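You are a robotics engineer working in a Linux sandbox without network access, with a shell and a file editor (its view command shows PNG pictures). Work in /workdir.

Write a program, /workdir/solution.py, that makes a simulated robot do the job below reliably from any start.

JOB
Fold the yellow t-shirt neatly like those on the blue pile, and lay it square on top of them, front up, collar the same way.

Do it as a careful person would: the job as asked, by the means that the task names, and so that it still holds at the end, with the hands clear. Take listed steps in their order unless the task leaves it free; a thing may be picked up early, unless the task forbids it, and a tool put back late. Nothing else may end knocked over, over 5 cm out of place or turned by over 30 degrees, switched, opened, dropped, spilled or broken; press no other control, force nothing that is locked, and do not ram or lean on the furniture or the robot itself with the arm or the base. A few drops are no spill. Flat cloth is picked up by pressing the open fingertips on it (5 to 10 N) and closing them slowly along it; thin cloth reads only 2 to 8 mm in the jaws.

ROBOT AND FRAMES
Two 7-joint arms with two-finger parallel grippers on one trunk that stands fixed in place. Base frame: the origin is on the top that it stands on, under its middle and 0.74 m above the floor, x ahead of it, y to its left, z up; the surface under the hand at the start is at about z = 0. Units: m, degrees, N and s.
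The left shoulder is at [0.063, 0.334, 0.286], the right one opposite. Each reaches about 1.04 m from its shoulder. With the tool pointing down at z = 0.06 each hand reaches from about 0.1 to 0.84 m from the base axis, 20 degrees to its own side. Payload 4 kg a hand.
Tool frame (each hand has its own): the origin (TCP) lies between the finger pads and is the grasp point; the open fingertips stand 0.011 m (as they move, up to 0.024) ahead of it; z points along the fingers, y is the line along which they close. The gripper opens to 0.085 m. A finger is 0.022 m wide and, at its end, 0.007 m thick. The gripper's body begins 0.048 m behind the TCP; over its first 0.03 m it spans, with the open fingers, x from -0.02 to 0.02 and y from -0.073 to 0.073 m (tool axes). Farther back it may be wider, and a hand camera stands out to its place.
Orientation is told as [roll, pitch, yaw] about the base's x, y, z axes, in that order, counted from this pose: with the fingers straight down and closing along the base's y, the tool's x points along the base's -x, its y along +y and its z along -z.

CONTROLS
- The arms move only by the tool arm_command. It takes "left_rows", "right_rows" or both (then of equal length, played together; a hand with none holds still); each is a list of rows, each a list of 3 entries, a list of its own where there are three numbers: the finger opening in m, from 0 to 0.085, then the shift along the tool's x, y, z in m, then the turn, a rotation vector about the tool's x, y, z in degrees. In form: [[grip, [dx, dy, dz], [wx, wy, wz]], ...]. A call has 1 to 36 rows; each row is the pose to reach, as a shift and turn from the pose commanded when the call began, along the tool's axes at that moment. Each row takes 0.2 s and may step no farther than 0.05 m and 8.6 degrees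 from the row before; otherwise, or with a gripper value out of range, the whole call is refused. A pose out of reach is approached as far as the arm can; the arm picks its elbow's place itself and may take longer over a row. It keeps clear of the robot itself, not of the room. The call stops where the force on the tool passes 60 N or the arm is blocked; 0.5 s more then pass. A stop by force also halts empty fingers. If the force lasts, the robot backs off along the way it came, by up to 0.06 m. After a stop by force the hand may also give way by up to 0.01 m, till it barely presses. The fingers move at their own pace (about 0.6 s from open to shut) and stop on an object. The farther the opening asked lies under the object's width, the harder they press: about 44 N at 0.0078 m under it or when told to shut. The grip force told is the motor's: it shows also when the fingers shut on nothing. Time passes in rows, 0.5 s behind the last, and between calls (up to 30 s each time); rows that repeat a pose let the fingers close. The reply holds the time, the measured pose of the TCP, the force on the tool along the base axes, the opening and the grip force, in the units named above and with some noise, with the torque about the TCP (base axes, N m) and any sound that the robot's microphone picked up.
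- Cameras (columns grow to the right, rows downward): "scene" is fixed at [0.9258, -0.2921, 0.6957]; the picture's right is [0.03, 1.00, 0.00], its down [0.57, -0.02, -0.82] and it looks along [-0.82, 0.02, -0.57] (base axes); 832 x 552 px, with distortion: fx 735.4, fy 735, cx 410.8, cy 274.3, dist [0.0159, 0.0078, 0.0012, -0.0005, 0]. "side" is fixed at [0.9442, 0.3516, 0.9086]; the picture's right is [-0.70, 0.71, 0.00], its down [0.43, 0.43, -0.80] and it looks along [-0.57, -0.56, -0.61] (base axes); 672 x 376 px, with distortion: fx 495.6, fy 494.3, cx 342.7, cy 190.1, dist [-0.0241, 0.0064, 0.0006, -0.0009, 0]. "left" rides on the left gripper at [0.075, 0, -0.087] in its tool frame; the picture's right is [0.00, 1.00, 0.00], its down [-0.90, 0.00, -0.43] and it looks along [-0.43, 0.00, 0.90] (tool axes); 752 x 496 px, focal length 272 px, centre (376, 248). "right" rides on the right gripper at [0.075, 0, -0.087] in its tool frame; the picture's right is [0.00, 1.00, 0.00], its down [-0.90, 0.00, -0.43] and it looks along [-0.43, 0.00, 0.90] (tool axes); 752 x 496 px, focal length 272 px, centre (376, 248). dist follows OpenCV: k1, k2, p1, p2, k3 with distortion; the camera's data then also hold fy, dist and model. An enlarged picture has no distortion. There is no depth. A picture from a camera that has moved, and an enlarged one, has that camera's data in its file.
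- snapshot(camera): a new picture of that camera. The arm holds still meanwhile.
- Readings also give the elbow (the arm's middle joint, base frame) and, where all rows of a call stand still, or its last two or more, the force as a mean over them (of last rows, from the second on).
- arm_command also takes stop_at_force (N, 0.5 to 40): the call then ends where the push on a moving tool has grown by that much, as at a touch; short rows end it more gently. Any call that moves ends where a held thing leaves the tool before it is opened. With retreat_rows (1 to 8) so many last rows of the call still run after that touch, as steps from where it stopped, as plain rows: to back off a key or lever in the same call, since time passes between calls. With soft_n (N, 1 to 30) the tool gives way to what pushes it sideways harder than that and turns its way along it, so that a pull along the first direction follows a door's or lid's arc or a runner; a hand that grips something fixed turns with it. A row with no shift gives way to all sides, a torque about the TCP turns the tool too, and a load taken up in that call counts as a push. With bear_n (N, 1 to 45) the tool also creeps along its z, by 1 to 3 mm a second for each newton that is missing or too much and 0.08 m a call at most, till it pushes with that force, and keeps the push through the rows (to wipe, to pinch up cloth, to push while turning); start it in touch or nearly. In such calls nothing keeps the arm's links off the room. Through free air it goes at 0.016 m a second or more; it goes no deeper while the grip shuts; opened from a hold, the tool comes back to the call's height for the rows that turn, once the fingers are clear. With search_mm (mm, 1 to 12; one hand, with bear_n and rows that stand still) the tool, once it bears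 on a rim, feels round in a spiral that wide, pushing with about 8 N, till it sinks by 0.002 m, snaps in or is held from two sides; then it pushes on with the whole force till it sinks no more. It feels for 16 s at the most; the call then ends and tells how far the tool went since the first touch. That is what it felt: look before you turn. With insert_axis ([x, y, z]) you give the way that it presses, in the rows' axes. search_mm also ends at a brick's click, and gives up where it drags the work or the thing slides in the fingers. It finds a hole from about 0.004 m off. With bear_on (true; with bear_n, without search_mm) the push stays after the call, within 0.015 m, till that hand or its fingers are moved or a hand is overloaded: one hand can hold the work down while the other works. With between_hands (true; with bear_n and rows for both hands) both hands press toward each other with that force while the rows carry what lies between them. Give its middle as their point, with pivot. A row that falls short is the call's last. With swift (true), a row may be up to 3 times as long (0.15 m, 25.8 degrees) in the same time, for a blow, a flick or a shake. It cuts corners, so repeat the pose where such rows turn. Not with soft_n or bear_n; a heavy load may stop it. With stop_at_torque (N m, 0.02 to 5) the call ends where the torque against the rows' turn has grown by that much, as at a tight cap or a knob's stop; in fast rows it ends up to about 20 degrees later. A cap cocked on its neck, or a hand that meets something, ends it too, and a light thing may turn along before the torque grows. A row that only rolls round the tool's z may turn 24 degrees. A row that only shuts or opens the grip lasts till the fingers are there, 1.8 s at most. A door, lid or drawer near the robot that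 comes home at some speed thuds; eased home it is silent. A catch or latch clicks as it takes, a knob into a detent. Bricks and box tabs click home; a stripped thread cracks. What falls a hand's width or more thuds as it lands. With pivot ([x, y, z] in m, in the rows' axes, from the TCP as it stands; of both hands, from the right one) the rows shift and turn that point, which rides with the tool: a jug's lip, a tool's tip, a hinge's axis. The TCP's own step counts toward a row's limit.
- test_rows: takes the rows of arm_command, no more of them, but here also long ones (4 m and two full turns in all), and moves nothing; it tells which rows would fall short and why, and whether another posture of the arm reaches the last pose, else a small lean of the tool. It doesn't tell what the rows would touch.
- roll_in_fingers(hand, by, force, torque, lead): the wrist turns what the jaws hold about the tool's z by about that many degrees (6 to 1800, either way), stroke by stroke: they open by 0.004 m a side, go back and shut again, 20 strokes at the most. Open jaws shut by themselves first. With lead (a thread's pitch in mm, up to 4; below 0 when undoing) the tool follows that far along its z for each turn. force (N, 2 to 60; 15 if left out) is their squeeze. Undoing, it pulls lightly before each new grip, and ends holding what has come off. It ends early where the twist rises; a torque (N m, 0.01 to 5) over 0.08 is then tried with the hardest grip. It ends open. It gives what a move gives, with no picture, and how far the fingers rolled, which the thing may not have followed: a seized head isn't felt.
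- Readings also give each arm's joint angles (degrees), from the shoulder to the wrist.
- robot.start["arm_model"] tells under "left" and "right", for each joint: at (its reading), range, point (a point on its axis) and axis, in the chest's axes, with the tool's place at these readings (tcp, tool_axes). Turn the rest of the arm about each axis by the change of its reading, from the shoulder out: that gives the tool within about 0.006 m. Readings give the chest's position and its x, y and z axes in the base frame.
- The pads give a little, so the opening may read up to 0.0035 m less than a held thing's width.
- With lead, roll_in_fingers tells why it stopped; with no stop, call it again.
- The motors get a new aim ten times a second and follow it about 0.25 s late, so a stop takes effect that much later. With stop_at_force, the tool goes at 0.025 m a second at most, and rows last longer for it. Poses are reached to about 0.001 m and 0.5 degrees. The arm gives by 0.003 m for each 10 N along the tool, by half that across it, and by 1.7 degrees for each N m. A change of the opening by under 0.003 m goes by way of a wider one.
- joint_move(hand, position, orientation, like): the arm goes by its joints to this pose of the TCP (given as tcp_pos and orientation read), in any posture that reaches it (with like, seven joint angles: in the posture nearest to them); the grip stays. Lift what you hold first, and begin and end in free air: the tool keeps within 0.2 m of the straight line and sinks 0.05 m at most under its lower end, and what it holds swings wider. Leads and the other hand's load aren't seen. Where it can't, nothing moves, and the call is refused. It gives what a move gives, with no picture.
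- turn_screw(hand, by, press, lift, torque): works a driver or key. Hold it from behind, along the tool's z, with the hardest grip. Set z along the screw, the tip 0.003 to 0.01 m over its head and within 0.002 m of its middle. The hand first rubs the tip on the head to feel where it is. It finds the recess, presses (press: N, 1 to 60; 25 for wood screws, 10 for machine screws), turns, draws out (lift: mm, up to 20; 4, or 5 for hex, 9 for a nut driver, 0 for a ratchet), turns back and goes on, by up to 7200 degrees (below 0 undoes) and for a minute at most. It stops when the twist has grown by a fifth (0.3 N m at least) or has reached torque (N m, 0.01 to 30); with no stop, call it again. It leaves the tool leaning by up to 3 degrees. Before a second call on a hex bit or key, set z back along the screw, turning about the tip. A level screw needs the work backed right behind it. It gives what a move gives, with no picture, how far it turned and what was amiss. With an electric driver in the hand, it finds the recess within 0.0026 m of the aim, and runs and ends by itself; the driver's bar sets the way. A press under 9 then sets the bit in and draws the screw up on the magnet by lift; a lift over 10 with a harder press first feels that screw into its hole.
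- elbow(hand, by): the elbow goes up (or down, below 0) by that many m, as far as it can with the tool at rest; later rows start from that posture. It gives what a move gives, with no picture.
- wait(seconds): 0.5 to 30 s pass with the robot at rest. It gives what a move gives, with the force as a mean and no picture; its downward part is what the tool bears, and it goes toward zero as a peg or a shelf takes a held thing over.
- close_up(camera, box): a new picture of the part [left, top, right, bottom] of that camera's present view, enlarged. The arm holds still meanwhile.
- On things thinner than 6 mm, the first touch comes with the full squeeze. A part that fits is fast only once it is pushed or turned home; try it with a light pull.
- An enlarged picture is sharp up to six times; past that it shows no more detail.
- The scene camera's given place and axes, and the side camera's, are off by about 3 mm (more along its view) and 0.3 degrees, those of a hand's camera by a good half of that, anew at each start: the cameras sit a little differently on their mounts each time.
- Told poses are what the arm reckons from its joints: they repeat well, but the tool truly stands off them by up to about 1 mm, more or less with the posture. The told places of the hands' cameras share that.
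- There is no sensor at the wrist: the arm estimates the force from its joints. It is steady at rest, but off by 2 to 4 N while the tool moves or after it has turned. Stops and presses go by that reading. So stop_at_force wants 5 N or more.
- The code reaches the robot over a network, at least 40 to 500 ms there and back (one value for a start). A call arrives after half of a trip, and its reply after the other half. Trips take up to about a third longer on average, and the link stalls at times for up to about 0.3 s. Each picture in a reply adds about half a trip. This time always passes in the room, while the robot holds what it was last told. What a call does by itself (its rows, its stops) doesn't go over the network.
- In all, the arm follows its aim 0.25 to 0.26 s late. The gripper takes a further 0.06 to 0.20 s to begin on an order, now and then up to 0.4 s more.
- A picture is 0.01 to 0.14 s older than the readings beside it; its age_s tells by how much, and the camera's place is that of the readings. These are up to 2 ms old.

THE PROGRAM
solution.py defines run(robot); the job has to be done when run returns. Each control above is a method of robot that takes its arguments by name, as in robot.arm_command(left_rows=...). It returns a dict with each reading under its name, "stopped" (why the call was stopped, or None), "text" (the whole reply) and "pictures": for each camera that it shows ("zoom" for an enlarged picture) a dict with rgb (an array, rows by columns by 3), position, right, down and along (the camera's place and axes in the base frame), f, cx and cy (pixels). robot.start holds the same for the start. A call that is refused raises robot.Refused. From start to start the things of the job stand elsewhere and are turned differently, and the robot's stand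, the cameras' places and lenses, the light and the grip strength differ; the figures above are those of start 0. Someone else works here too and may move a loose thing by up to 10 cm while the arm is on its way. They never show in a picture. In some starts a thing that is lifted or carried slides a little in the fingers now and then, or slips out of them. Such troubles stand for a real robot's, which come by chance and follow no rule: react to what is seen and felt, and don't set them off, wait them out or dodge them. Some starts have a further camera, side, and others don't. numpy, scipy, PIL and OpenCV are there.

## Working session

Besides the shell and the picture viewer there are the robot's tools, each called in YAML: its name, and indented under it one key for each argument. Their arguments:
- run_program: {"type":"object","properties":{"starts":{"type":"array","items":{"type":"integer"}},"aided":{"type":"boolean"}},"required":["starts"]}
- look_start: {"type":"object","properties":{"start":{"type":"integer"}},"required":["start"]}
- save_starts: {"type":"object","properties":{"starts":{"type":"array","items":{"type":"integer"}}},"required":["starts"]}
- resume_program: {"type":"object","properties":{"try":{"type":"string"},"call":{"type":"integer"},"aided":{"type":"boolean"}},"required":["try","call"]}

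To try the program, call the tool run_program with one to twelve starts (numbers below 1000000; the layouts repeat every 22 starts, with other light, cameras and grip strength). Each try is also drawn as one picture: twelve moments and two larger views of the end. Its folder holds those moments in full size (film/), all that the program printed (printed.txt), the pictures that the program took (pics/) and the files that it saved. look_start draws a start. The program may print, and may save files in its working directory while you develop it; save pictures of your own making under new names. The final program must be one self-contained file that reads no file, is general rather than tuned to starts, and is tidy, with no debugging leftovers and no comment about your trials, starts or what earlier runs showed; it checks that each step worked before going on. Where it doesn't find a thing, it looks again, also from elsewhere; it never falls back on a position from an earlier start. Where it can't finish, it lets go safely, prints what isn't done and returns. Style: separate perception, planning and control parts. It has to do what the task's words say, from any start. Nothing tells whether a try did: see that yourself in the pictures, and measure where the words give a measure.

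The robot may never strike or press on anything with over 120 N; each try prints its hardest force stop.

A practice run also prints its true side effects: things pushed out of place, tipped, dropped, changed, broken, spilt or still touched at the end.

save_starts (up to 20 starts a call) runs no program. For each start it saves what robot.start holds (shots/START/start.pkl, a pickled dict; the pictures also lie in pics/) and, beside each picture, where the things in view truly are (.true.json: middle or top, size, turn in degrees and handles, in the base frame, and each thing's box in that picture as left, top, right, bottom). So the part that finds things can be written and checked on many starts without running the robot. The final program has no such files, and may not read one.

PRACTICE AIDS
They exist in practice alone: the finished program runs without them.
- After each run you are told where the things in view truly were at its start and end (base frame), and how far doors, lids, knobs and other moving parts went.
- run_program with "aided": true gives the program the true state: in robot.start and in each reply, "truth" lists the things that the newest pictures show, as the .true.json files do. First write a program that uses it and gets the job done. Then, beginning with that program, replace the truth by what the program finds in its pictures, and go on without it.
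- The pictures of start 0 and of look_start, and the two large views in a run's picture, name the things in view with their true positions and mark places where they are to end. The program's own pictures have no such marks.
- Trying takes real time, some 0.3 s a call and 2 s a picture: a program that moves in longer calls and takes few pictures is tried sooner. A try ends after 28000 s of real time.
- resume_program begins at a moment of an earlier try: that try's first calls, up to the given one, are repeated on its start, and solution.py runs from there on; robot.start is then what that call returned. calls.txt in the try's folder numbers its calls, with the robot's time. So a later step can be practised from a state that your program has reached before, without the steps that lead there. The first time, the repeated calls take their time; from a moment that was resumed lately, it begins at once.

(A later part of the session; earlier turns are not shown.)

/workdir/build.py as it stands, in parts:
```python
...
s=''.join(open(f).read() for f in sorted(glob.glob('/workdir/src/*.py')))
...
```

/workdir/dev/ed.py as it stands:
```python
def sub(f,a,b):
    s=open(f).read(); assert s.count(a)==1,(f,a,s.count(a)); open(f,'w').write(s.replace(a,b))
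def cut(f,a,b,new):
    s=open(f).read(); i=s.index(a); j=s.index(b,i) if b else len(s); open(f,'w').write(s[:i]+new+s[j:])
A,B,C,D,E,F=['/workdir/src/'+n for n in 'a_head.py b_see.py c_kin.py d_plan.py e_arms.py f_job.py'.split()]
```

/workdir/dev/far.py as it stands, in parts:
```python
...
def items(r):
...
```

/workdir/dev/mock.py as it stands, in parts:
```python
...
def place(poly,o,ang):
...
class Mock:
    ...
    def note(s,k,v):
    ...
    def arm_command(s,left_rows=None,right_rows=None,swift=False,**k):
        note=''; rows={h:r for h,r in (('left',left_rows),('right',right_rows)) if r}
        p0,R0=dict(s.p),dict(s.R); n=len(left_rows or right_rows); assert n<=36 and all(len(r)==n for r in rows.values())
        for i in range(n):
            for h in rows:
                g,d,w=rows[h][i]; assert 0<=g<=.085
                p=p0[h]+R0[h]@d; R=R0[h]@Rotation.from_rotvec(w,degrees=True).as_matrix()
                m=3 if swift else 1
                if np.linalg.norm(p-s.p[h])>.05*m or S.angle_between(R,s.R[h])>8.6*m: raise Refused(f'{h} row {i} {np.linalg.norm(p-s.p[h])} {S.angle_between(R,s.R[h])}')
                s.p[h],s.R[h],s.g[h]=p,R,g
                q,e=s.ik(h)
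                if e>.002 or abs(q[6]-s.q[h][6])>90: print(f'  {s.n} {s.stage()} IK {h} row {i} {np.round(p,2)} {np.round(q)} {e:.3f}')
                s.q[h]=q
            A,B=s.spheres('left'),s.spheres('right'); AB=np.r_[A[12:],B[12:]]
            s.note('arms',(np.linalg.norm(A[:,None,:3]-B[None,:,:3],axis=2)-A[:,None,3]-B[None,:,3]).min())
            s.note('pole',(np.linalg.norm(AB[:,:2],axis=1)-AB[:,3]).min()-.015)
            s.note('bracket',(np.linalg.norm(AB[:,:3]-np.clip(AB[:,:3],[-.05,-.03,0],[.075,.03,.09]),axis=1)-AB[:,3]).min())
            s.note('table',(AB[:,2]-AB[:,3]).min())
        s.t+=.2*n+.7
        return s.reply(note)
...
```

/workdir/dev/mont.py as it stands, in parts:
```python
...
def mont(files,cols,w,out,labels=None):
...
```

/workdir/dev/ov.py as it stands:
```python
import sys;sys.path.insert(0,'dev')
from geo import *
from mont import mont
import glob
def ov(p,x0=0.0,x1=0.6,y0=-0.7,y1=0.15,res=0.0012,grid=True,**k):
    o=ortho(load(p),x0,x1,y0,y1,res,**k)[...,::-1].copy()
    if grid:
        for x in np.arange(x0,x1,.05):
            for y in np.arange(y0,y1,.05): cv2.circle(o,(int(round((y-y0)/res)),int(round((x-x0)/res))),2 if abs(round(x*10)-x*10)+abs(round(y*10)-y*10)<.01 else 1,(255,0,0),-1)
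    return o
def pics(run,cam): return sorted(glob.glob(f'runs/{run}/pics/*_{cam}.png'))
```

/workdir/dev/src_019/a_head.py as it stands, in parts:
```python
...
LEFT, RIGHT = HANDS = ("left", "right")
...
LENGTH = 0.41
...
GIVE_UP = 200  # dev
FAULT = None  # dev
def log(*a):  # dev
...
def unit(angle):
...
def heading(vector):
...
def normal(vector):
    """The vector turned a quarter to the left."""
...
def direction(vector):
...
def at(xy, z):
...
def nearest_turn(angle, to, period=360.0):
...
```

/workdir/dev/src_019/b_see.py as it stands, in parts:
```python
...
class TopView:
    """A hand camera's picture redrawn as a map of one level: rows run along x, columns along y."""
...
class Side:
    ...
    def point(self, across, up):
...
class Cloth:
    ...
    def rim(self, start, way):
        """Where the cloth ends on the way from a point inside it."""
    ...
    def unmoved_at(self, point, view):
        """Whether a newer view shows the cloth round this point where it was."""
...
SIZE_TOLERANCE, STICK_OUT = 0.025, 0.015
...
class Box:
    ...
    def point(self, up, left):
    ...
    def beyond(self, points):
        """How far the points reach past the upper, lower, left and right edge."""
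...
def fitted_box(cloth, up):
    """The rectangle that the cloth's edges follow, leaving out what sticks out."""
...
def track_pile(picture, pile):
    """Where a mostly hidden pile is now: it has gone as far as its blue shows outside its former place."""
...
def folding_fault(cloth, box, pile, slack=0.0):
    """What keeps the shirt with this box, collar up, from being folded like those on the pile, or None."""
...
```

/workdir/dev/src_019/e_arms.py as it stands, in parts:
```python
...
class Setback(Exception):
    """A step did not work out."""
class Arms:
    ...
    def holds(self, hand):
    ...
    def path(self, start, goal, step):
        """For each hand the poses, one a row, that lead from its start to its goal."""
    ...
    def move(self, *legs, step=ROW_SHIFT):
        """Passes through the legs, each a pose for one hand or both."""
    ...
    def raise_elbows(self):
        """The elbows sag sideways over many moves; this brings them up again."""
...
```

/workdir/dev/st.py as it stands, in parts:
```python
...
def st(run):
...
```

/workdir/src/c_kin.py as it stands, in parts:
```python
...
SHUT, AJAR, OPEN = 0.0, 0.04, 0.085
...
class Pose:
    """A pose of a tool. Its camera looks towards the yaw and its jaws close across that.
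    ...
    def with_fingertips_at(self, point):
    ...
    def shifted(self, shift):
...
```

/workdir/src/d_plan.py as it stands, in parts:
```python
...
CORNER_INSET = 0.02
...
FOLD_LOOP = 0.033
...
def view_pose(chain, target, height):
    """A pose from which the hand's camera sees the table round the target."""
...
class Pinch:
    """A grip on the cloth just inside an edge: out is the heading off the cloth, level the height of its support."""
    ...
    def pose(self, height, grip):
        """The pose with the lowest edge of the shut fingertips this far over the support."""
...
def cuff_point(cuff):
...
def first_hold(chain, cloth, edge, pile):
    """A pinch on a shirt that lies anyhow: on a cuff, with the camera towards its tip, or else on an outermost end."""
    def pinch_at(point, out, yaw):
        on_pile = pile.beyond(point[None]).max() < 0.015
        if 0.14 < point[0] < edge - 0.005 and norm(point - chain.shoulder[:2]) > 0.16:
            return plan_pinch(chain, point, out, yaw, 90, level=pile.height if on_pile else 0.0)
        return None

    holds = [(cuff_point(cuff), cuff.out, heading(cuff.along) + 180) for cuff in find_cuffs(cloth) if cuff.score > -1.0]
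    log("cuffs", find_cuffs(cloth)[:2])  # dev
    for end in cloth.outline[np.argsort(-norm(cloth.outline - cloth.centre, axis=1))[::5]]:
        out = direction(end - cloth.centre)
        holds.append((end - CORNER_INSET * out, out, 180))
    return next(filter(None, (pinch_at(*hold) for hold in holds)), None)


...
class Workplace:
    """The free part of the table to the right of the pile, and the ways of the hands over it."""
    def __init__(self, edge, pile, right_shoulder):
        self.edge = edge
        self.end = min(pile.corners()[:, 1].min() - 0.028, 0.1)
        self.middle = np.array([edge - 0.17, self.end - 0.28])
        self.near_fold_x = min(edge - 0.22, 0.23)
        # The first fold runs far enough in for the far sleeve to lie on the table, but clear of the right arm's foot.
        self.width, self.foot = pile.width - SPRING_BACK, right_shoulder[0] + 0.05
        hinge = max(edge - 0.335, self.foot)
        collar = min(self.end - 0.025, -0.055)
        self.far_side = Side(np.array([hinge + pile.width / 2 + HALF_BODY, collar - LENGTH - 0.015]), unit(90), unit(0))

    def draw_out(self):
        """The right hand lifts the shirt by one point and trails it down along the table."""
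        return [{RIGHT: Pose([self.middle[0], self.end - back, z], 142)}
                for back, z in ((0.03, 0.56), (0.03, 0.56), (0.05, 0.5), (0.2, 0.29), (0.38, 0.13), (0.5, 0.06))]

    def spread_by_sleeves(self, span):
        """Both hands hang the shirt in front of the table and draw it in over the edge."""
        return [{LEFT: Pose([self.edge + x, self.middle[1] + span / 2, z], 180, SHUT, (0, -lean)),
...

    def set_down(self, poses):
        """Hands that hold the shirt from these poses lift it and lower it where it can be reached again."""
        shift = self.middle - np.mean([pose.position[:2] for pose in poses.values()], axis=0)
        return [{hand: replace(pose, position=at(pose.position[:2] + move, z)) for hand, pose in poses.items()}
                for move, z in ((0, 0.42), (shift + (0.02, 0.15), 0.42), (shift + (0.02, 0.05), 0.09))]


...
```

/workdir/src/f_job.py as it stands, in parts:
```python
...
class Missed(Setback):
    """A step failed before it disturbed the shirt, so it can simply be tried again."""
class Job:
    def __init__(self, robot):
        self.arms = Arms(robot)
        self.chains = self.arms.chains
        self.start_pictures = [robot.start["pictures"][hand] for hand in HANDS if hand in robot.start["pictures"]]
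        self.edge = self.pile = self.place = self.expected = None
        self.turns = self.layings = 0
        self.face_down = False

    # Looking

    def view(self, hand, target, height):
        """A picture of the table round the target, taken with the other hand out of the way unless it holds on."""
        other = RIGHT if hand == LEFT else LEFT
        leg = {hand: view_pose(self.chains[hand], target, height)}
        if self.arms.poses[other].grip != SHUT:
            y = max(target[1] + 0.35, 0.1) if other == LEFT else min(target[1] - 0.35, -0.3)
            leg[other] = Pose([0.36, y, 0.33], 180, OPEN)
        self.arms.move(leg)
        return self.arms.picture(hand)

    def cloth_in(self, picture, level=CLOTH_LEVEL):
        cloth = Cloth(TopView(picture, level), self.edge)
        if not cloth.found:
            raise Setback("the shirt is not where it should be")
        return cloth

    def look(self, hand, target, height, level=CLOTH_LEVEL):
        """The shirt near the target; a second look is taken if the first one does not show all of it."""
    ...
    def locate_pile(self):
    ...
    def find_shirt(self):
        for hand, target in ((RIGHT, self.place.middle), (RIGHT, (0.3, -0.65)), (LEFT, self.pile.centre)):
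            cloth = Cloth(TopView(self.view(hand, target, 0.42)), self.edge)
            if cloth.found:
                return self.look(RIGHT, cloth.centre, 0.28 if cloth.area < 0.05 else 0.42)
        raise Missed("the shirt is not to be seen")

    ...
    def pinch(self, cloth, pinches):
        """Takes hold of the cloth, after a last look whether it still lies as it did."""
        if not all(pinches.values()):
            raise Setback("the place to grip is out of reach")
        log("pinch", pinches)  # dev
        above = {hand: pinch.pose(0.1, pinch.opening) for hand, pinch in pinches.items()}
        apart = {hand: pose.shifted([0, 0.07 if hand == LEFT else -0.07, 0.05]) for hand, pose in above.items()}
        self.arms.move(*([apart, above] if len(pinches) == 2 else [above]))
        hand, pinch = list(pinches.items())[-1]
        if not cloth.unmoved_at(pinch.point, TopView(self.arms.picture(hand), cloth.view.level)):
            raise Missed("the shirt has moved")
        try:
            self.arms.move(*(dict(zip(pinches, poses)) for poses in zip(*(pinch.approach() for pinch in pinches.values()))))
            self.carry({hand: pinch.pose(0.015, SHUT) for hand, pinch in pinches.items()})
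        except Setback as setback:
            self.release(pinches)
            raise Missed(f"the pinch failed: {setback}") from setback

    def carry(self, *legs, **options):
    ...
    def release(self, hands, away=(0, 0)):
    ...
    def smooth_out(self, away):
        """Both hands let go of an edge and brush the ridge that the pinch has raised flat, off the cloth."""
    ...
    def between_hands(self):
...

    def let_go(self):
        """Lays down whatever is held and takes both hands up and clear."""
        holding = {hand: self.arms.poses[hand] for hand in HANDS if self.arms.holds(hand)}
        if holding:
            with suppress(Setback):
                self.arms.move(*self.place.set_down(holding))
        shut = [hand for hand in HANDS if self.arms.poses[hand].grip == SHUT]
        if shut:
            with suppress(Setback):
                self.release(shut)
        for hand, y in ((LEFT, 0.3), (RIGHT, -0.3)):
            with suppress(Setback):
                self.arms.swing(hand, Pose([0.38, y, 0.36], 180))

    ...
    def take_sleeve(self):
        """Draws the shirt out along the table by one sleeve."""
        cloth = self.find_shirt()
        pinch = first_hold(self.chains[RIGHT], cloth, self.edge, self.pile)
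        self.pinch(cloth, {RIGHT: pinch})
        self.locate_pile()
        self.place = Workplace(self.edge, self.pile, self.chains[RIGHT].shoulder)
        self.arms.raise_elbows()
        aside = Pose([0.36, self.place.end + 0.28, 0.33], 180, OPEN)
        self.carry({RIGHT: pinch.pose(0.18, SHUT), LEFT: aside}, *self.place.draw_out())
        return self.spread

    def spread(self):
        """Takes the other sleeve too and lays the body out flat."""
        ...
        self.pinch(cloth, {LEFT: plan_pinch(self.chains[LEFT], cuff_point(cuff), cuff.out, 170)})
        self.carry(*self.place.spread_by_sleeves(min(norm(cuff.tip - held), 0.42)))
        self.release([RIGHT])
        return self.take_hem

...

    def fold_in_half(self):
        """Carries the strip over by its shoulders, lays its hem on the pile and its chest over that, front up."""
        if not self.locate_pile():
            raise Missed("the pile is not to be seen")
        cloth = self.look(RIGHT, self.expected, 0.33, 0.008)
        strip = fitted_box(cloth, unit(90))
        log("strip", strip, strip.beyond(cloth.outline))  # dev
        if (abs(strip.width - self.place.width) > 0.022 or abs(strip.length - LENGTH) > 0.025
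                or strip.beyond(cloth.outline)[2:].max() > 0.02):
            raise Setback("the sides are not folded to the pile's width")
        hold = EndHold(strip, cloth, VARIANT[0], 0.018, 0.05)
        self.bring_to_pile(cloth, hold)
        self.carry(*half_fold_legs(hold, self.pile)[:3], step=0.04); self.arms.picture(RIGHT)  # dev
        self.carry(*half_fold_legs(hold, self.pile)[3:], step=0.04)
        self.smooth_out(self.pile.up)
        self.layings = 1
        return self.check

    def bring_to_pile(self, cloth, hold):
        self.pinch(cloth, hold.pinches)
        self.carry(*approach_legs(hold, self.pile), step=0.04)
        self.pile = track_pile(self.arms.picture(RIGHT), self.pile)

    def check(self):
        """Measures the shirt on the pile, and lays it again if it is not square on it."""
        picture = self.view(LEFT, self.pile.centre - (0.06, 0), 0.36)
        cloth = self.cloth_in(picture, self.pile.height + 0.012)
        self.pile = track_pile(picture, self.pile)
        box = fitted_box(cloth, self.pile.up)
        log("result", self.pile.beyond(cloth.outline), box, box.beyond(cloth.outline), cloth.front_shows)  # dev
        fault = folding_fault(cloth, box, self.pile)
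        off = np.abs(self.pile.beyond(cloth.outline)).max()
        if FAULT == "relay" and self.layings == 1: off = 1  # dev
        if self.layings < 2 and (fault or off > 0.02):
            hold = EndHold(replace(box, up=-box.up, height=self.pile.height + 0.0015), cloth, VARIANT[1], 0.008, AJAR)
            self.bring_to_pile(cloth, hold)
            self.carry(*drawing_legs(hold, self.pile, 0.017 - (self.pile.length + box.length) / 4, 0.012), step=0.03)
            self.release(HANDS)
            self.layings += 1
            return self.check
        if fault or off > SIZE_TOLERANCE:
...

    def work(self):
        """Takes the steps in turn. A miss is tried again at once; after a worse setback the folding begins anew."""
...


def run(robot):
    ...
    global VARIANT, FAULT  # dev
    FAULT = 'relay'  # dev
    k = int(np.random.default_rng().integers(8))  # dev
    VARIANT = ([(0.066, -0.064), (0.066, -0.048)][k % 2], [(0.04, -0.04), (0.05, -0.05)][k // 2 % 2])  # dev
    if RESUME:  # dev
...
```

View /workdir/dev/m.png

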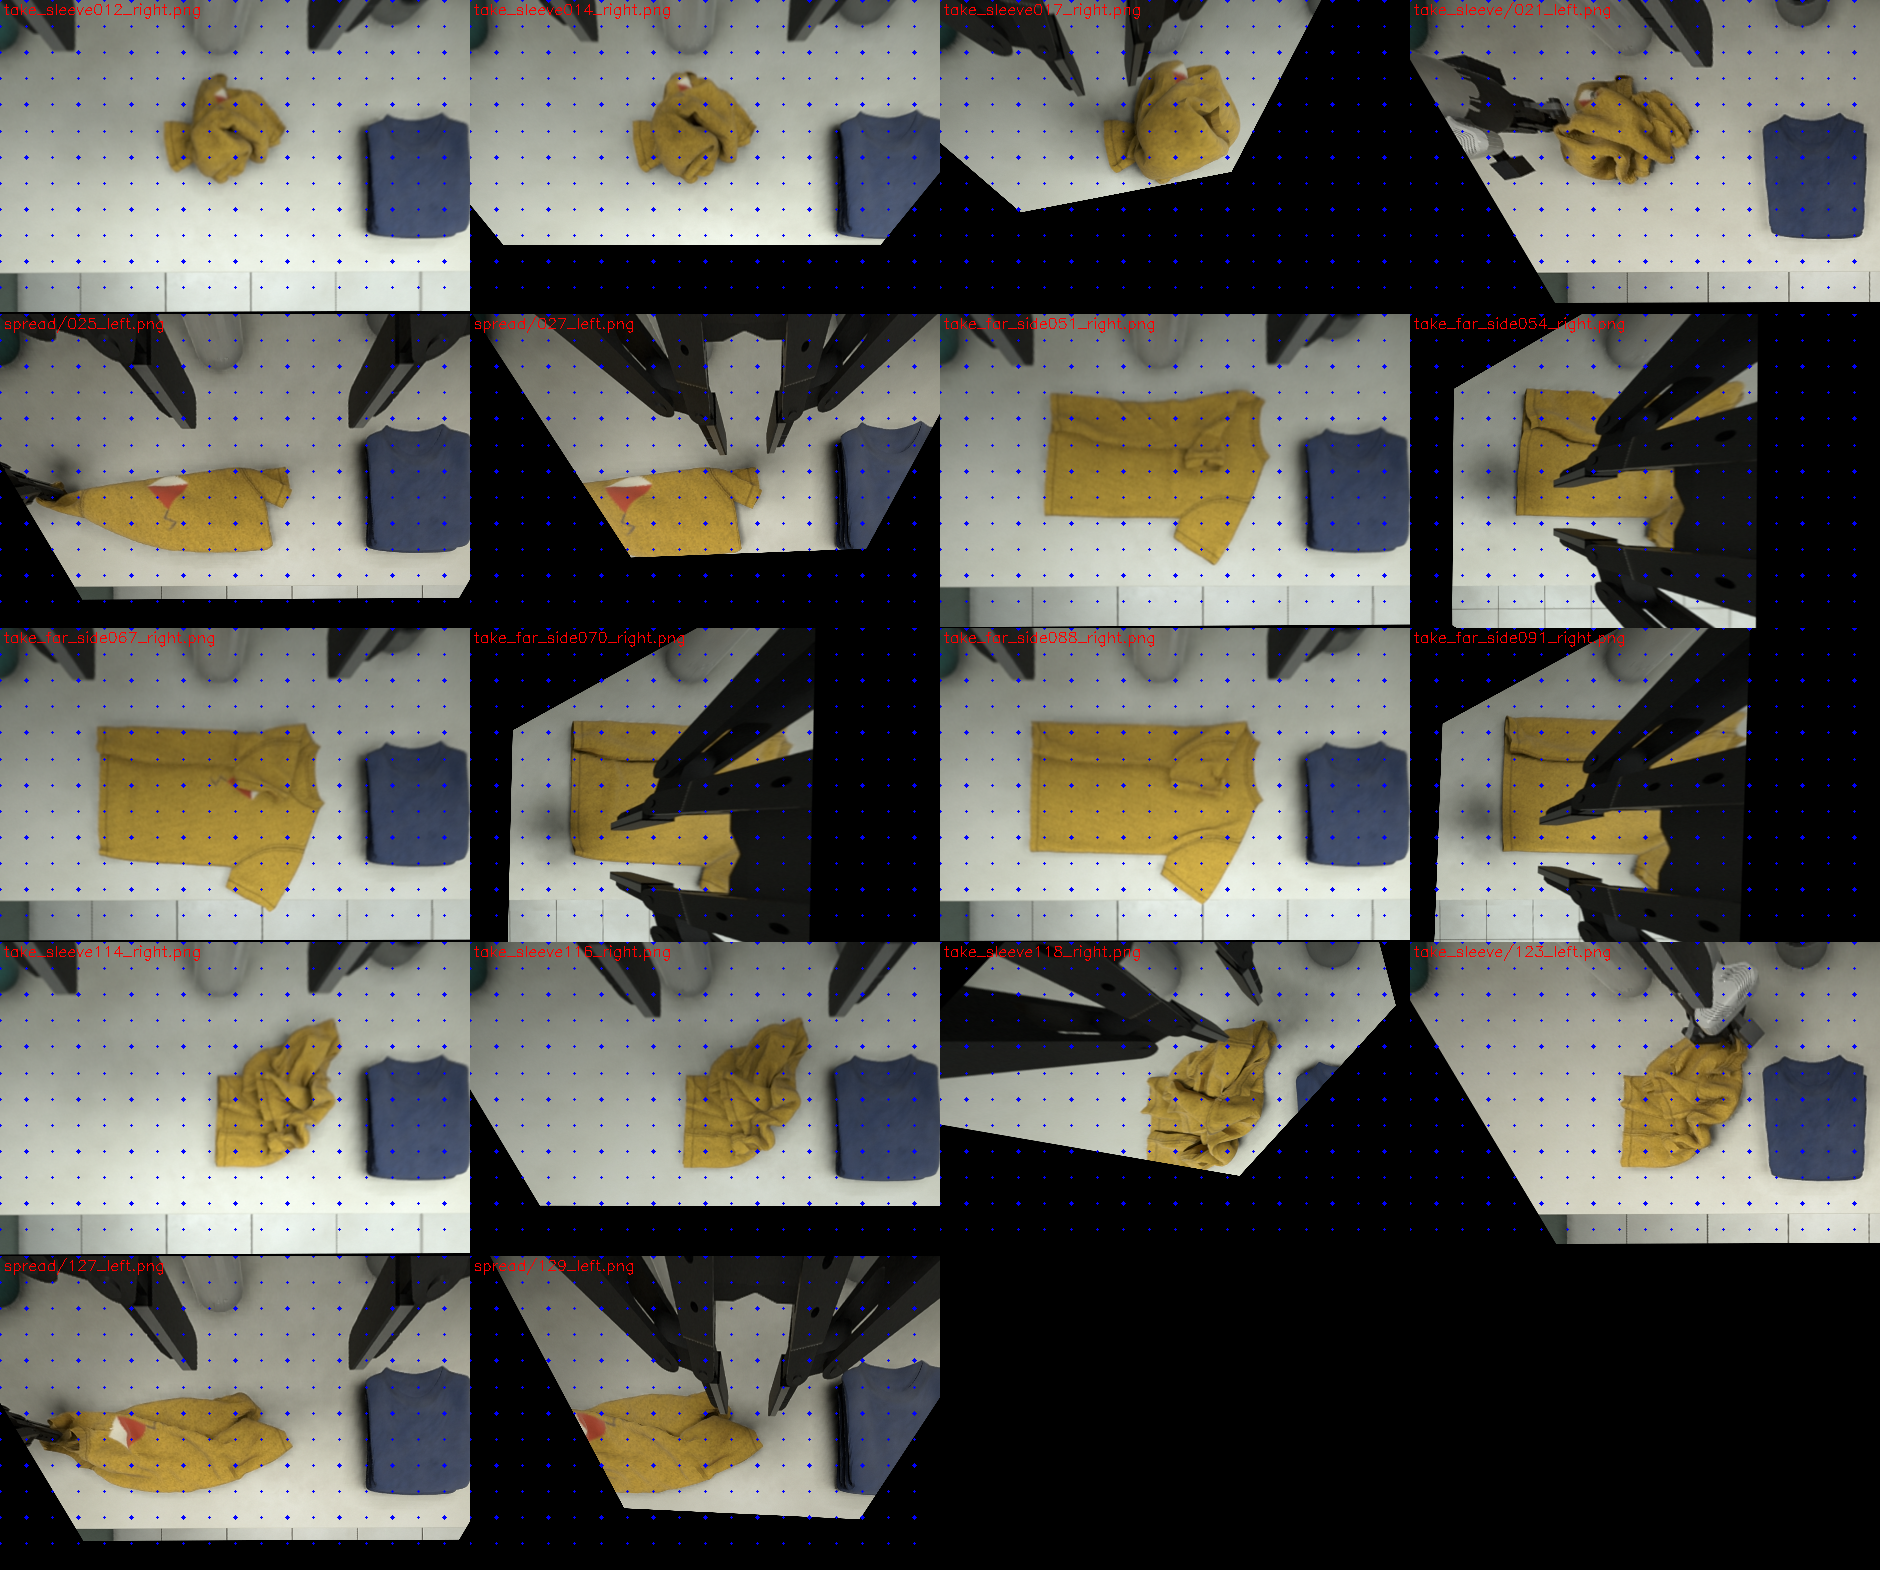

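```bash
cd /workdir && cp -r src dev/src_024 && sed -n 95,136p runs/024_start138/log.txt | grep -v "STATE\|^PIC" | cut -c1-330; python3 - <<'E'
import sys; sys.path.insert(0,'dev')
from st import *
r='024_start138'
S=[x for x in st(r) if x[0] in('take_hem','turn_over')][:6]+[x for x in st('019_start119') if x[0] in('spread','take_hem')][:6]
ims=[ov(f,0,.7,-.75,.15,res=.9/470) for s,c,f in S if 1]
mont(ims,4,470,'dev/m.png',[s+f[-13:] for s,c,f in S])
E
```

```text
    r [ 0.419 -0.202  0.124] yaw 178 [0. 0.] F [-4.0, -3.8, -0.4] gap 0.04 0.0 q [  7  26 -17 114  11  42 -32] err 0.0004
    truth {'centre': [0.29, -0.322, 0.043], 'corners': [[0.202, -0.54, 0.005], [0.431, -0.498, 0.002], [0.443, -0.189, 0.002], [0.238, -0.168, 0.177]], 'top_z': 0.196, 'own_corners': [[0.431, -0.498, 0.002], [0.44, -0.192, 0.013], [0.245, -0.166, 0.175], [0.208, -0.53, 0.001]], 'lies_open': 0.5, 'neck': [0.249, -0.284, 0.002]}
    changed 0.015 seen 0.96
[work/take_hem/pinch rows 9] t=62.7 wall=474
    l [ 0.25  -0.181  0.2  ] yaw 180 [  0. -28.] F [0.5, -2.6, 1.7] gap 0.0036 7.8 q [ 52  24 -15 105 -13  26 -53] err 0.0005
    r [ 0.419 -0.203  0.026] yaw 178 [0. 0.] F [-5.4, -3.9, 5.7] gap 0.0049 26.2 q [ 12  38 -11 118  16  25 -36] err 0.0024
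[work/take_hem/pinch/carry rows 1] t=64.3 wall=491
    l [ 0.25  -0.181  0.2  ] yaw 180 [  0. -28.] F [0.2, -1.5, 2.5] gap 0.0036 7.8 q [ 52  24 -15 105 -13  26 -53] err 0.0005
    r [ 0.419 -0.202  0.039] yaw 178 [0. 0.] F [-3.0, -3.8, -0.8] gap 0.0043 32.4 q [ 11  36 -12 118  15  28 -36] err 0.0002
[work/take_hem/carry rows 7] t=66.3 wall=520
    l [ 0.321 -0.14   0.36 ] yaw 150 [  0. -20.] F [2.4, -4.5, 2.0] gap 0.0036 7.2 q [ 42  20 -18  77  -5  67 -27] err 0.0011
    r [ 0.5   -0.361  0.3  ] yaw 135 [0. 0.] F [-2.4, -3.6, -0.6] gap 0.0043 32.9 q [ -7  19  -3  85   1  76 -42] err 0.0005
===== turn_over
[work/turn_over/carry rows 25] t=72.7 wall=604
    l [ 0.191 -0.226  0.186] yaw 98 [-12.   0.] F [1.9, -3.6, 4.2] gap 0.0036 7.2 q [ 59  46 -25  64   6  75   3] err 0.0012
    r [ 0.28  -0.501  0.186] yaw 98 [0. 0.] F [-4.0, -1.0, 0.2] gap 0.0043 32.6 q [-30   6   9 126  -1  49 -42] err 0.0010
    truth {'centre': [0.284, -0.326, 0.052], 'corners': [[0.274, -0.54, 0.086], [0.413, -0.552, 0.002], [0.493, -0.226, 0.009], [0.186, -0.139, 0.009]], 'top_z': 0.182, 'own_corners': [[0.413, -0.552, 0.002], [0.288, -0.519, 0.171], [0.21, -0.214, 0.166], [0.486, -0.218, 0.006]], 'lies_open': 0.57, 'neck': [0.234, -0.145, 0.002]
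    truth {'centre': [0.284, -0.326, 0.052], 'corners': [[0.274, -0.54, 0.086], [0.413, -0.552, 0.002], [0.493, -0.225, 0.009], [0.186, -0.139, 0.009]], 'top_z': 0.182, 'own_corners': [[0.413, -0.552, 0.002], [0.288, -0.518, 0.17], [0.21, -0.214, 0.165], [0.486, -0.218, 0.006]], 'lies_open': 0.57, 'neck': [0.234, -0.145, 0.002]}
side Side(corner=array([ 0.411, -0.551]), up=array([-0.039,  0.999]), out=array([0.999, 0.039])) want [ 0.44 -0.55]
   true (Side(corner=array([ 0.411, -0.551]), up=array([-0.031,  1.   ]), out=array([1.   , 0.031])), 0.002827222484485248) 0 0
drag -0.0383
[work/turn_over/carry rows 15] t=76.7 wall=659
    l [ 0.272 -0.228  0.037] yaw 62 [ -5. -10.] F [0.3, -3.4, 4.1] gap 0.0036 7.2 q [ 49  55 -29  81  21  42  38] err 0.0026
    r [ 0.203 -0.537  0.035] yaw 92 [0. 0.] F [-1.4, 0.8, 0.9] gap 0.004 33.2 q [-50  29   7 142 -18  10 -14] err 0.0010
[work/turn_over/release rows 4] t=79.2 wall=679
    l [ 0.288 -0.225  0.145] yaw 62 [ -5. -10.] F [1.0, -1.9, 3.6] gap 0.0403 0.0 q [ 46  47 -32  74  18  57  41] err 0.0009
    r [ 0.218 -0.537  0.145] yaw 92 [0. 0.] F [-2.3, -2.5, 1.2] gap 0.04 0.0 q [-36   9  19 133  -5  39 -29] err 0.0008
===== take_far_side
[work/take_far_side/look/view rows 15] t=82.8 wall=684
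    l [0.36 0.1  0.33] yaw 180 [0. 0.] F [3.6, -3.0, 3.5] gap 0.0851 0.1 q [ 32  10  -5  92   1  78 -38] err 0.0005
    r [ 0.366 -0.344  0.42 ] yaw 180 [0. 0.] F [-5.4, -2.2, 0.5] gap 0.0851 0.1 q [-7 -1 -4 87  0 94  3] err 0.0012
    truth {'centre': [0.27, -0.323, 0.006], 'corners': [[0.157, -0.531, 0.013], [0.385, -0.548, 0.002], [0.479, -0.226, 0.008], [0.17, -0.13, 0.007]], 'top_z': 0.034, 'own_corners': [[0.385, -0.548, 0.002], [0.222, -0.519, 0.009], [0.296, -0.232, 0.005], [0.471, -0.219, 0.006]], 'lies_open': 0.65, 'neck': [0.222, -0.137, 0.002]}
side Side(corner=array([ 0.383, -0.548]), up=array([0.043, 0.999]), out=array([ 0.999, -0.043])) want [ 0.44 -0.55]
   true (Side(corner=array([ 0.383, -0.548]), up=array([0.007, 1.   ]), out=array([ 1.   , -0.007])), 0.0059369453742249) 0 0
cuff Cuff(tip=array([ 0.476, -0.227]), along=array([-0.54 , -0.842]), out=array([ 0.842, -0.54 ]), score=-0.11993552627131682) (0.25112223361589037, 0.32210000661923915) half widths [0.066 0.063 0.053 0.053 0.058 0.064 0.072]
pinch {'left': Pinch(point=array([ 0.453, -0.236]), out=-32.662697861967686, yaw=57.33730213803233, lean=array([0., 0.]), level=0.0, opening=0.04), 'right': Pinch(point=array([ 0.369, -0.528]), out=-0.3831940429266628, yaw=89.61680595707332, lean=array([0., 0.]), level=0.0, opening=0.04)}
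```

View /workdir/dev/m.png

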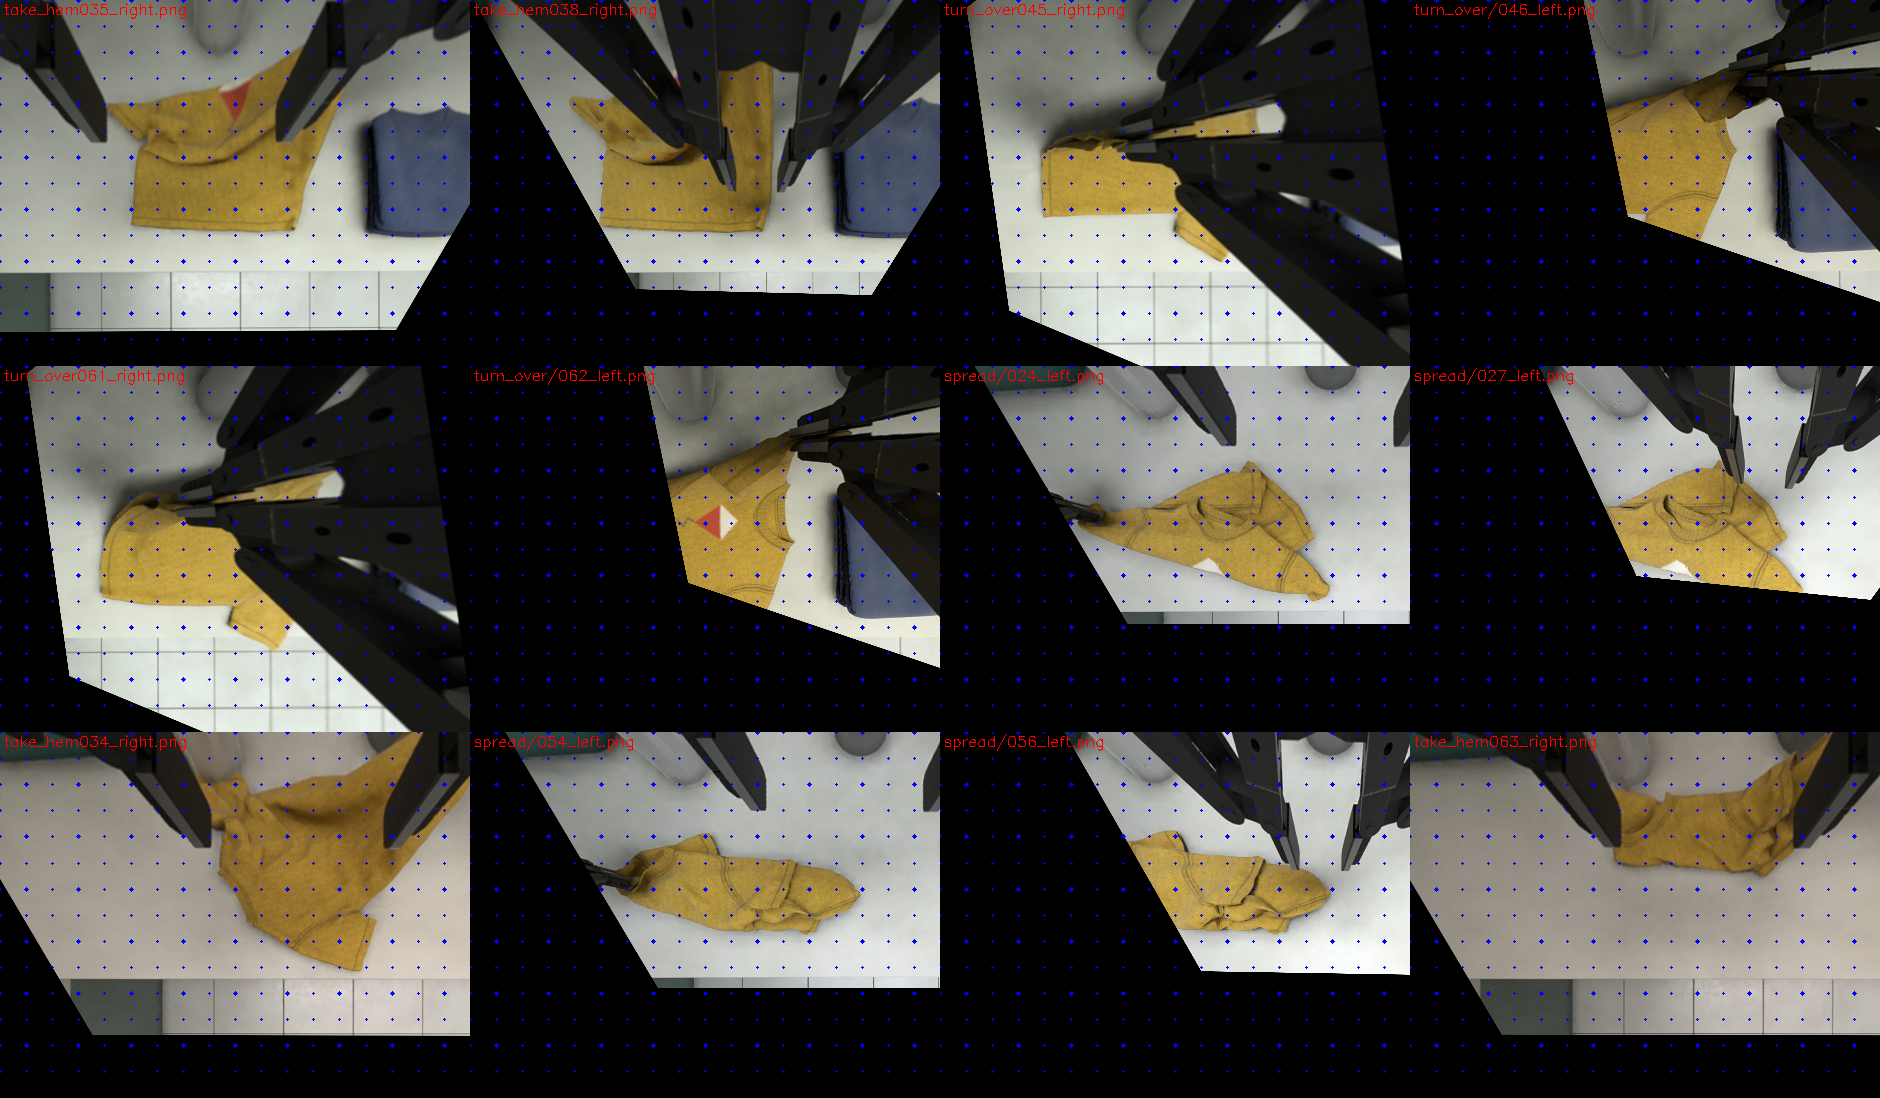

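```bash
cd /workdir && cat > /tmp/e1.py <<'E'
import sys; sys.path.insert(0,'/workdir/dev')
from ed import *
cut(D,'    def set_down(',None,'''    def set_down(self, pose):
        """The left hand, holding the shirt alone from this pose, brings it onto the table and lowers it."""
        z = max(pose.position[2], 0.2)
        return [{LEFT: replace(pose, position=at(point, height))} for point, height in (
            (pose.position, z), (self.middle + (-0.1, 0.2), z), (self.middle + (-0.1, 0.24), 0.06))]


class EndHold:
    """Both hands side by side over the box's upper end, pinching all its layers. They lean apart to make room."""

    def __init__(self, box, cloth, span, inset, opening):
        self.box, self.pinches = box, {}
        for hand, outwards in ((LEFT, normal(box.up)), (RIGHT, -normal(box.up))):
            end = cloth.rim(box.point(box.length / 2 - 0.04, 0) + span / 2 * outwards, box.up)
            lean = -np.interp(span, (0.06, 0.13), (24, 9)) * outwards - 10 * box.up
            self.pinches[hand] = Pinch(end - inset * box.up, heading(box.up), nearest_turn(heading(box.up) + 90, 180),
                                       lean, box.height, opening)
        self.middle = np.mean([pinch.point for pinch in self.pinches.values()], axis=0)

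    def leg(self, middle, z, turn=0.0, flip=0.0):
        """The hands with the end taut between them here, turned about the vertical and flipped end over end."""
        spin = Rotation.from_euler("z", turn, degrees=True)
        roll = Rotation.from_rotvec(-flip * at(normal(self.box.up), 0), degrees=True)
        poses = {}
        for hand, pinch in self.pinches.items():
            tips = at(middle, z) + 1.06 * (spin * roll).apply(at(pinch.point - self.middle, 0))
            apart = spin.apply(at(pinch.lean - (pinch.lean @ self.box.up) * self.box.up, 0))[:2]
            # Both wrists keep away from the robot's shoulders, and the left one out from under the right arm.
            clear = (np.interp(middle[0], (0.1, 0.28), (-32, 0)), np.interp(tips[1], (-0.33, -0.1), (-30, 0)) * (hand == LEFT))
            poses[hand] = Pose(tips, pinch.yaw + turn, SHUT, apart + clear).with_fingertips_at(tips)
        return poses


def shoulder_hold(strip, cloth):
    """A hold near the corners, wide open so that it takes in the sloping shoulders of the side flaps."""
    return EndHold(strip, cloth, max(strip.width - 0.04, 0.13), 0.018, 0.05)


def fold_hold(box, cloth):
    """A hold on the fold of a folded shirt, above the weight of its sleeves, which would else swing its sides open."""
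    return EndHold(replace(box, up=-box.up, height=box.height + 0.0015), cloth, VARIANT[0], 0.008, AJAR)


def half_fold_legs(hold, length, fold_y):
    """The shoulders are lifted, the hem is drawn after them, and they are laid back over it to give this length."""
    up, flap = hold.box.up, length - 0.043
    fold = hold.middle - (flap + FOLD_LOOP) * up
    fold = fold + max(fold_y - fold[1], 0) * up
    arc = ((0.55, 0.18, 60), (0, 0.175, 90), (-0.4, 0.155, 115), (-0.7, 0.115, 145), (-0.92, 0.065, 170), (-1, 0.03, 180))
    return [hold.leg(hold.middle + 0.01 * up, 0.07, flip=30),
            *(hold.leg(fold + share * flap * up, z, flip=flip) for share, z, flip in arc)]


def approach_legs(hold, pile):
    """The folded shirt is lifted by its fold and turned, to hang behind the pile's collar end."""
    turn = nearest_turn(heading(-pile.up) - heading(hold.box.up), 0)
    way = pile.point(pile.length / 2 + 0.015, 0) - hold.middle
    return [hold.leg(hold.middle - 0.02 * hold.box.up, hold.box.height + 0.14),
            *(hold.leg(hold.middle + share * way, pile.height + hold.box.length + 0.005, spin * turn)
              for share, spin in ((0, 0.2), (0.5, 0.8), (1, 1)))]


def laying_legs(hold, pile):
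    """From there it is drawn onto the pile."""
    turn = nearest_turn(heading(-pile.up) - heading(hold.box.up), 0)
    return [hold.leg(pile.point(pile.length / 2 + 0.015, 0), pile.height + hold.box.length - 0.033, turn),
            hold.leg(pile.point(0.021 - pile.length / 2, 0), pile.height + 0.012, turn)]
''')
sub(D,'        self.near_fold_x = min(edge - 0.22, 0.23)\n','        self.near_fold_x = min(edge - 0.22, 0.23)\n        self.half_fold_y = min(self.end - 0.02, 0.0)\n')
sub(D,'''    for end in cloth.outline[np.argsort(-norm(cloth.outline - cloth.centre, axis=1))[::5]]:
        out = direction(end - cloth.centre)
        holds.append((end - CORNER_INSET * out, out, 180))
''','''    # A shirt that has been drawn out has the end that hung lowest to the left.
    offsets, favoured = cloth.outline - cloth.centre, unit(90 if cloth.centre[1] < pile.centre[1] - 0.15 else -135)
    for offset in offsets[np.argsort(-norm(offsets, axis=1) - 0.5 * offsets @ favoured)[::5]]:
        holds.append((cloth.centre + offset - CORNER_INSET * direction(offset), direction(offset), 180))
''')
cut(F,'    def fold_in_half','    def work','''    def fold_in_half(self):
        """Lays the chest over the hem, which brings the front up."""
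        cloth = self.look(RIGHT, self.expected, 0.33, 0.008)
        strip = fitted_box(cloth, unit(90))
        log("strip", strip, strip.beyond(cloth.outline))  # dev
        if (abs(strip.width - self.place.width) > 0.022 or abs(strip.length - LENGTH) > 0.025
                or strip.beyond(cloth.outline)[2:].max() > 0.02):
            raise Setback("the sides are not folded to the pile's width")
        hold = shoulder_hold(strip, cloth)
        self.pinch(cloth, hold.pinches)
        self.carry(*half_fold_legs(hold, self.pile.length, self.place.half_fold_y), step=0.04)
        self.expected = self.between_hands() + 0.07 * strip.up
        self.smooth_out(-strip.up)
        self.layings = 0
        return self.pick_up

    def pick_up(self):
        """Takes the folded shirt from the table to the pile."""
        if not self.locate_pile():
            raise Missed("the pile is not to be seen")
        cloth = self.look(RIGHT, self.expected, 0.28, 0.012)
        box = fitted_box(cloth, unit(-90))
        log("bundle", box, box.beyond(cloth.outline))  # dev
        fault = folding_fault(cloth, box, self.pile, slack=0.012)
        if fault:
            raise Setback(fault)
        return self.lay_on_pile(cloth, box)

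    def lay_on_pile(self, cloth, box):
        hold = fold_hold(box, cloth)
        self.pinch(cloth, hold.pinches)
        self.carry(*approach_legs(hold, self.pile), step=0.04)
        self.pile = track_pile(self.arms.picture(RIGHT), self.pile)
        self.carry(approach_legs(hold, self.pile)[-1], *laying_legs(hold, self.pile), step=0.03)
        self.release(HANDS)
        self.layings += 1
        return self.check

    def check(self):
        """Measures the shirt on the pile, and lays it again if it is not square on it."""
        picture = self.view(LEFT, self.pile.centre - (0.06, 0), 0.36)
        cloth = self.cloth_in(picture, self.pile.height + 0.012)
        self.pile = track_pile(picture, self.pile)
        box = replace(fitted_box(cloth, self.pile.up), height=self.pile.height)
        log("result", self.pile.beyond(cloth.outline), box, box.beyond(cloth.outline), cloth.front_shows)  # dev
        fault = folding_fault(cloth, box, self.pile)
        off = np.abs(self.pile.beyond(cloth.outline)).max()
        if FAULT == "relay" and self.layings == 1: off = 1  # dev
        if self.layings < 3 and (fault or off > 0.02) and not folding_fault(cloth, box, self.pile, slack=0.012):
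            return self.lay_on_pile(cloth, box)
        if fault or off > SIZE_TOLERANCE:
            raise Setback(fault or "it does not lie square on the pile")
        return None

''')
sub(F,'''        holding = {hand: self.arms.poses[hand] for hand in HANDS if self.arms.holds(hand)}
        if holding:
            with suppress(Setback):
                self.arms.move(*self.place.set_down(holding))
''','''        with suppress(Setback):
            if self.arms.holds(RIGHT):
                self.release([LEFT])
                self.draw_out()
            elif self.arms.holds(LEFT):
                self.arms.move(*self.place.set_down(self.arms.poses[LEFT]))
''')
sub(F,'''    def let_go(self):''','''    def draw_out(self):
        self.arms.raise_elbows()
        held = self.arms.poses[RIGHT]
        aside = Pose([0.36, max(self.place.end, held.position[1]) + 0.28, 0.33], 180, OPEN)
        self.carry({RIGHT: held.shifted([0, 0, max(0.2 - held.position[2], 0)]), LEFT: aside}, *self.place.draw_out())

    def let_go(self):''')
cut(F,'''        self.locate_pile()
        self.place = Workplace''','        return self.spread','''        if pinch.point[1] < self.place.end - 0.15 and self.locate_pile():
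            self.place = Workplace(self.edge, self.pile, self.chains[RIGHT].shoulder)
        self.draw_out()
''')
sub(F,'spread_by_sleeves(min(norm(cuff.tip - held), 0.42)))','spread_by_sleeves(min(norm(cuff_point(cuff) - held) - 0.01, 0.42)))')
sub(F,'''                return self.look(RIGHT, cloth.centre, 0.28 if cloth.area < 0.05 else 0.42)''','''                return self.look(RIGHT if cloth.centre[1] < 0.05 else LEFT, cloth.centre, 0.28 if cloth.area < 0.05 else 0.42)''')
sub(F,'''        """Takes hold of the cloth, after a last look whether it still lies as it did."""
''','''        """Takes hold of the cloth, after a last look whether it still lies as it did, and tries the hold."""
''')
sub(F,'''        if not cloth.unmoved_at(pinch.point, TopView(self.arms.picture(hand), cloth.view.level)):
            raise Missed("the shirt has moved")
''','''        confirmed, self.last_aim = norm(pinch.point - self.last_aim) < 0.015, pinch.point
        if not (confirmed or cloth.unmoved_at(pinch.point, TopView(self.arms.picture(hand), cloth.view.level))):
            raise Missed("the shirt seems to have moved")
''')
sub(F,'        self.face_down = False\n','        self.face_down = False\n        self.last_aim = np.zeros(2)\n')
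sub(F,'''        self.arms.move(*([apart, above] if len(pinches) == 2 else [above]))
        hand, pinch = list(pinches.items())[-1]
''','''        hand, pinch = list(pinches.items())[-1]
        self.arms.move(*([apart, above] if len(pinches) == 2 else [{**self.make_way(hand, pinch.point), **above}]))
''')
cut(F,'    def view(','    def cloth_in','''    def make_way(self, hand, target):
        """The leg that takes the other hand out of this one's way to the target; it is empty if the other holds on."""
        other = RIGHT if hand == LEFT else LEFT
        y = max(target[1] + 0.35, 0.1) if other == LEFT else min(target[1] - 0.35, -0.3)
        return {} if self.arms.poses[other].grip == SHUT else {other: Pose([0.36, y, 0.33], 180, OPEN)}

    def view(self, hand, target, height):
        """A picture of the table round the target."""
        self.arms.move({**self.make_way(hand, target), hand: view_pose(self.chains[hand], target, height)})
        return self.arms.picture(hand)

''')
sub(F,"FAULT = 'relay'","FAULT = None")
sub(F,"VARIANT = ([(0.066, -0.064), (0.066, -0.048)][k % 2], [(0.04, -0.04), (0.05, -0.05)][k // 2 % 2])","VARIANT = ((0.08, 0.07)[k % 2],)")
M='/workdir/dev/mock.py'
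sub(M,"            s.note('table'","            s.note('self',min((np.linalg.norm(X[42:,None,:3]-X[None,:16,:3],axis=2)-X[42:,None,3]-X[None,:16,3]).min() for X in(A,B)))\n            s.note('table'")
E
python3 /tmp/e1.py && python3 build.py && time python3 dev/mock.py 2>&1 | grep -v ^Done| cut -c1-260
```

```text
1320 lines
0 t=133 {('pick_up', 'arms'): 0.017}
1 t=133 {('pick_up', 'arms'): 0.017}
  3 pick_up IK left row 3 [ 0.28 -0.02  0.03] [  69.   37.    0.  131.  108.   15. -175.] 0.002
3 t=135 {('pick_up', 'arms'): 0.017, ('pick_up', 'self'): 0.024}
4 t=133 {('pick_up', 'arms'): 0.017}
6 t=133 {('pick_up', 'arms'): 0.021}
  7 pick_up IK left row 3 [ 0.28 -0.02  0.03] [  68.   37.    0.  131.  110.   15. -175.] 0.008
7 t=135 {('pick_up', 'arms'): 0.018}
9 t=135 {('pick_up', 'arms'): 0.017, ('pick_up', 'self'): 0.024}
16 t=134 {('pick_up', 'arms'): 0.016}
  17 pick_up IK left row 3 [ 0.26 -0.02  0.03] [  72.   37.    0.  132.  108.   16. -175.] 0.017
  17 pick_up IK left row 4 [ 0.26 -0.02  0.03] [  72.   37.    0.  132.  106.   16. -175.] 0.009
  17 pick_up IK left row 5 [ 0.26 -0.02  0.03] [  72.   37.    0.  132.  106.   16. -175.] 0.009
  17 pick_up IK left row 6 [ 0.26 -0.02  0.03] [  72.   37.    0.  132.  106.   16. -175.] 0.009
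  17 pick_up IK left row 7 [ 0.26 -0.02  0.03] [  72.   37.    0.  132.  106.   16. -175.] 0.009
  17 pick_up IK left row 8 [ 0.26 -0.02  0.03] [  72.   37.    0.  132.  106.   16. -175.] 0.009
17 t=134 {('pick_up', 'arms'): 0.017}
  18 pick_up IK left row 3 [ 0.28 -0.02  0.03] [  68.   37.    0.  131.  109.   15. -175.] 0.005
18 t=135 {('pick_up', 'arms'): 0.017, ('pick_up', 'self'): 0.022}
20 t=133 {('turn_over', 'arms'): 0.019, ('pick_up', 'arms'): 0.021}
  21 pick_up IK left row 2 [ 0.28 -0.02  0.03] [  70.   37.    0.  131.  108.   18. -175.] 0.004
  21 pick_up IK left row 3 [ 0.28 -0.02  0.03] [  70.   38.    0.  131.  111.   18. -175.] 0.023
  21 pick_up IK left row 4 [ 0.28 -0.02  0.03] [  70.   38.    0.  131.  110.   18. -175.] 0.016
  21 pick_up IK left row 5 [ 0.28 -0.02  0.03] [  70.   38.    0.  131.  110.   18. -175.] 0.016
  21 pick_up IK left row 6 [ 0.28 -0.02  0.03] [  70.   38.    0.  131.  110.   18. -175.] 0.016
  21 pick_up IK left row 7 [ 0.28 -0.02  0.03] [  70.   38.    0.  131.  110.   18. -175.] 0.016
  21 pick_up IK left row 8 [ 0.28 -0.02  0.03] [  70.   38.    0.  131.  110.   18. -175.] 0.016
21 t=134 {('pick_up', 'arms'): 0.017, ('pick_up', 'self'): 0.029}
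real	0m32.193s
user	0m51.021s
sys	0m2.315s
```

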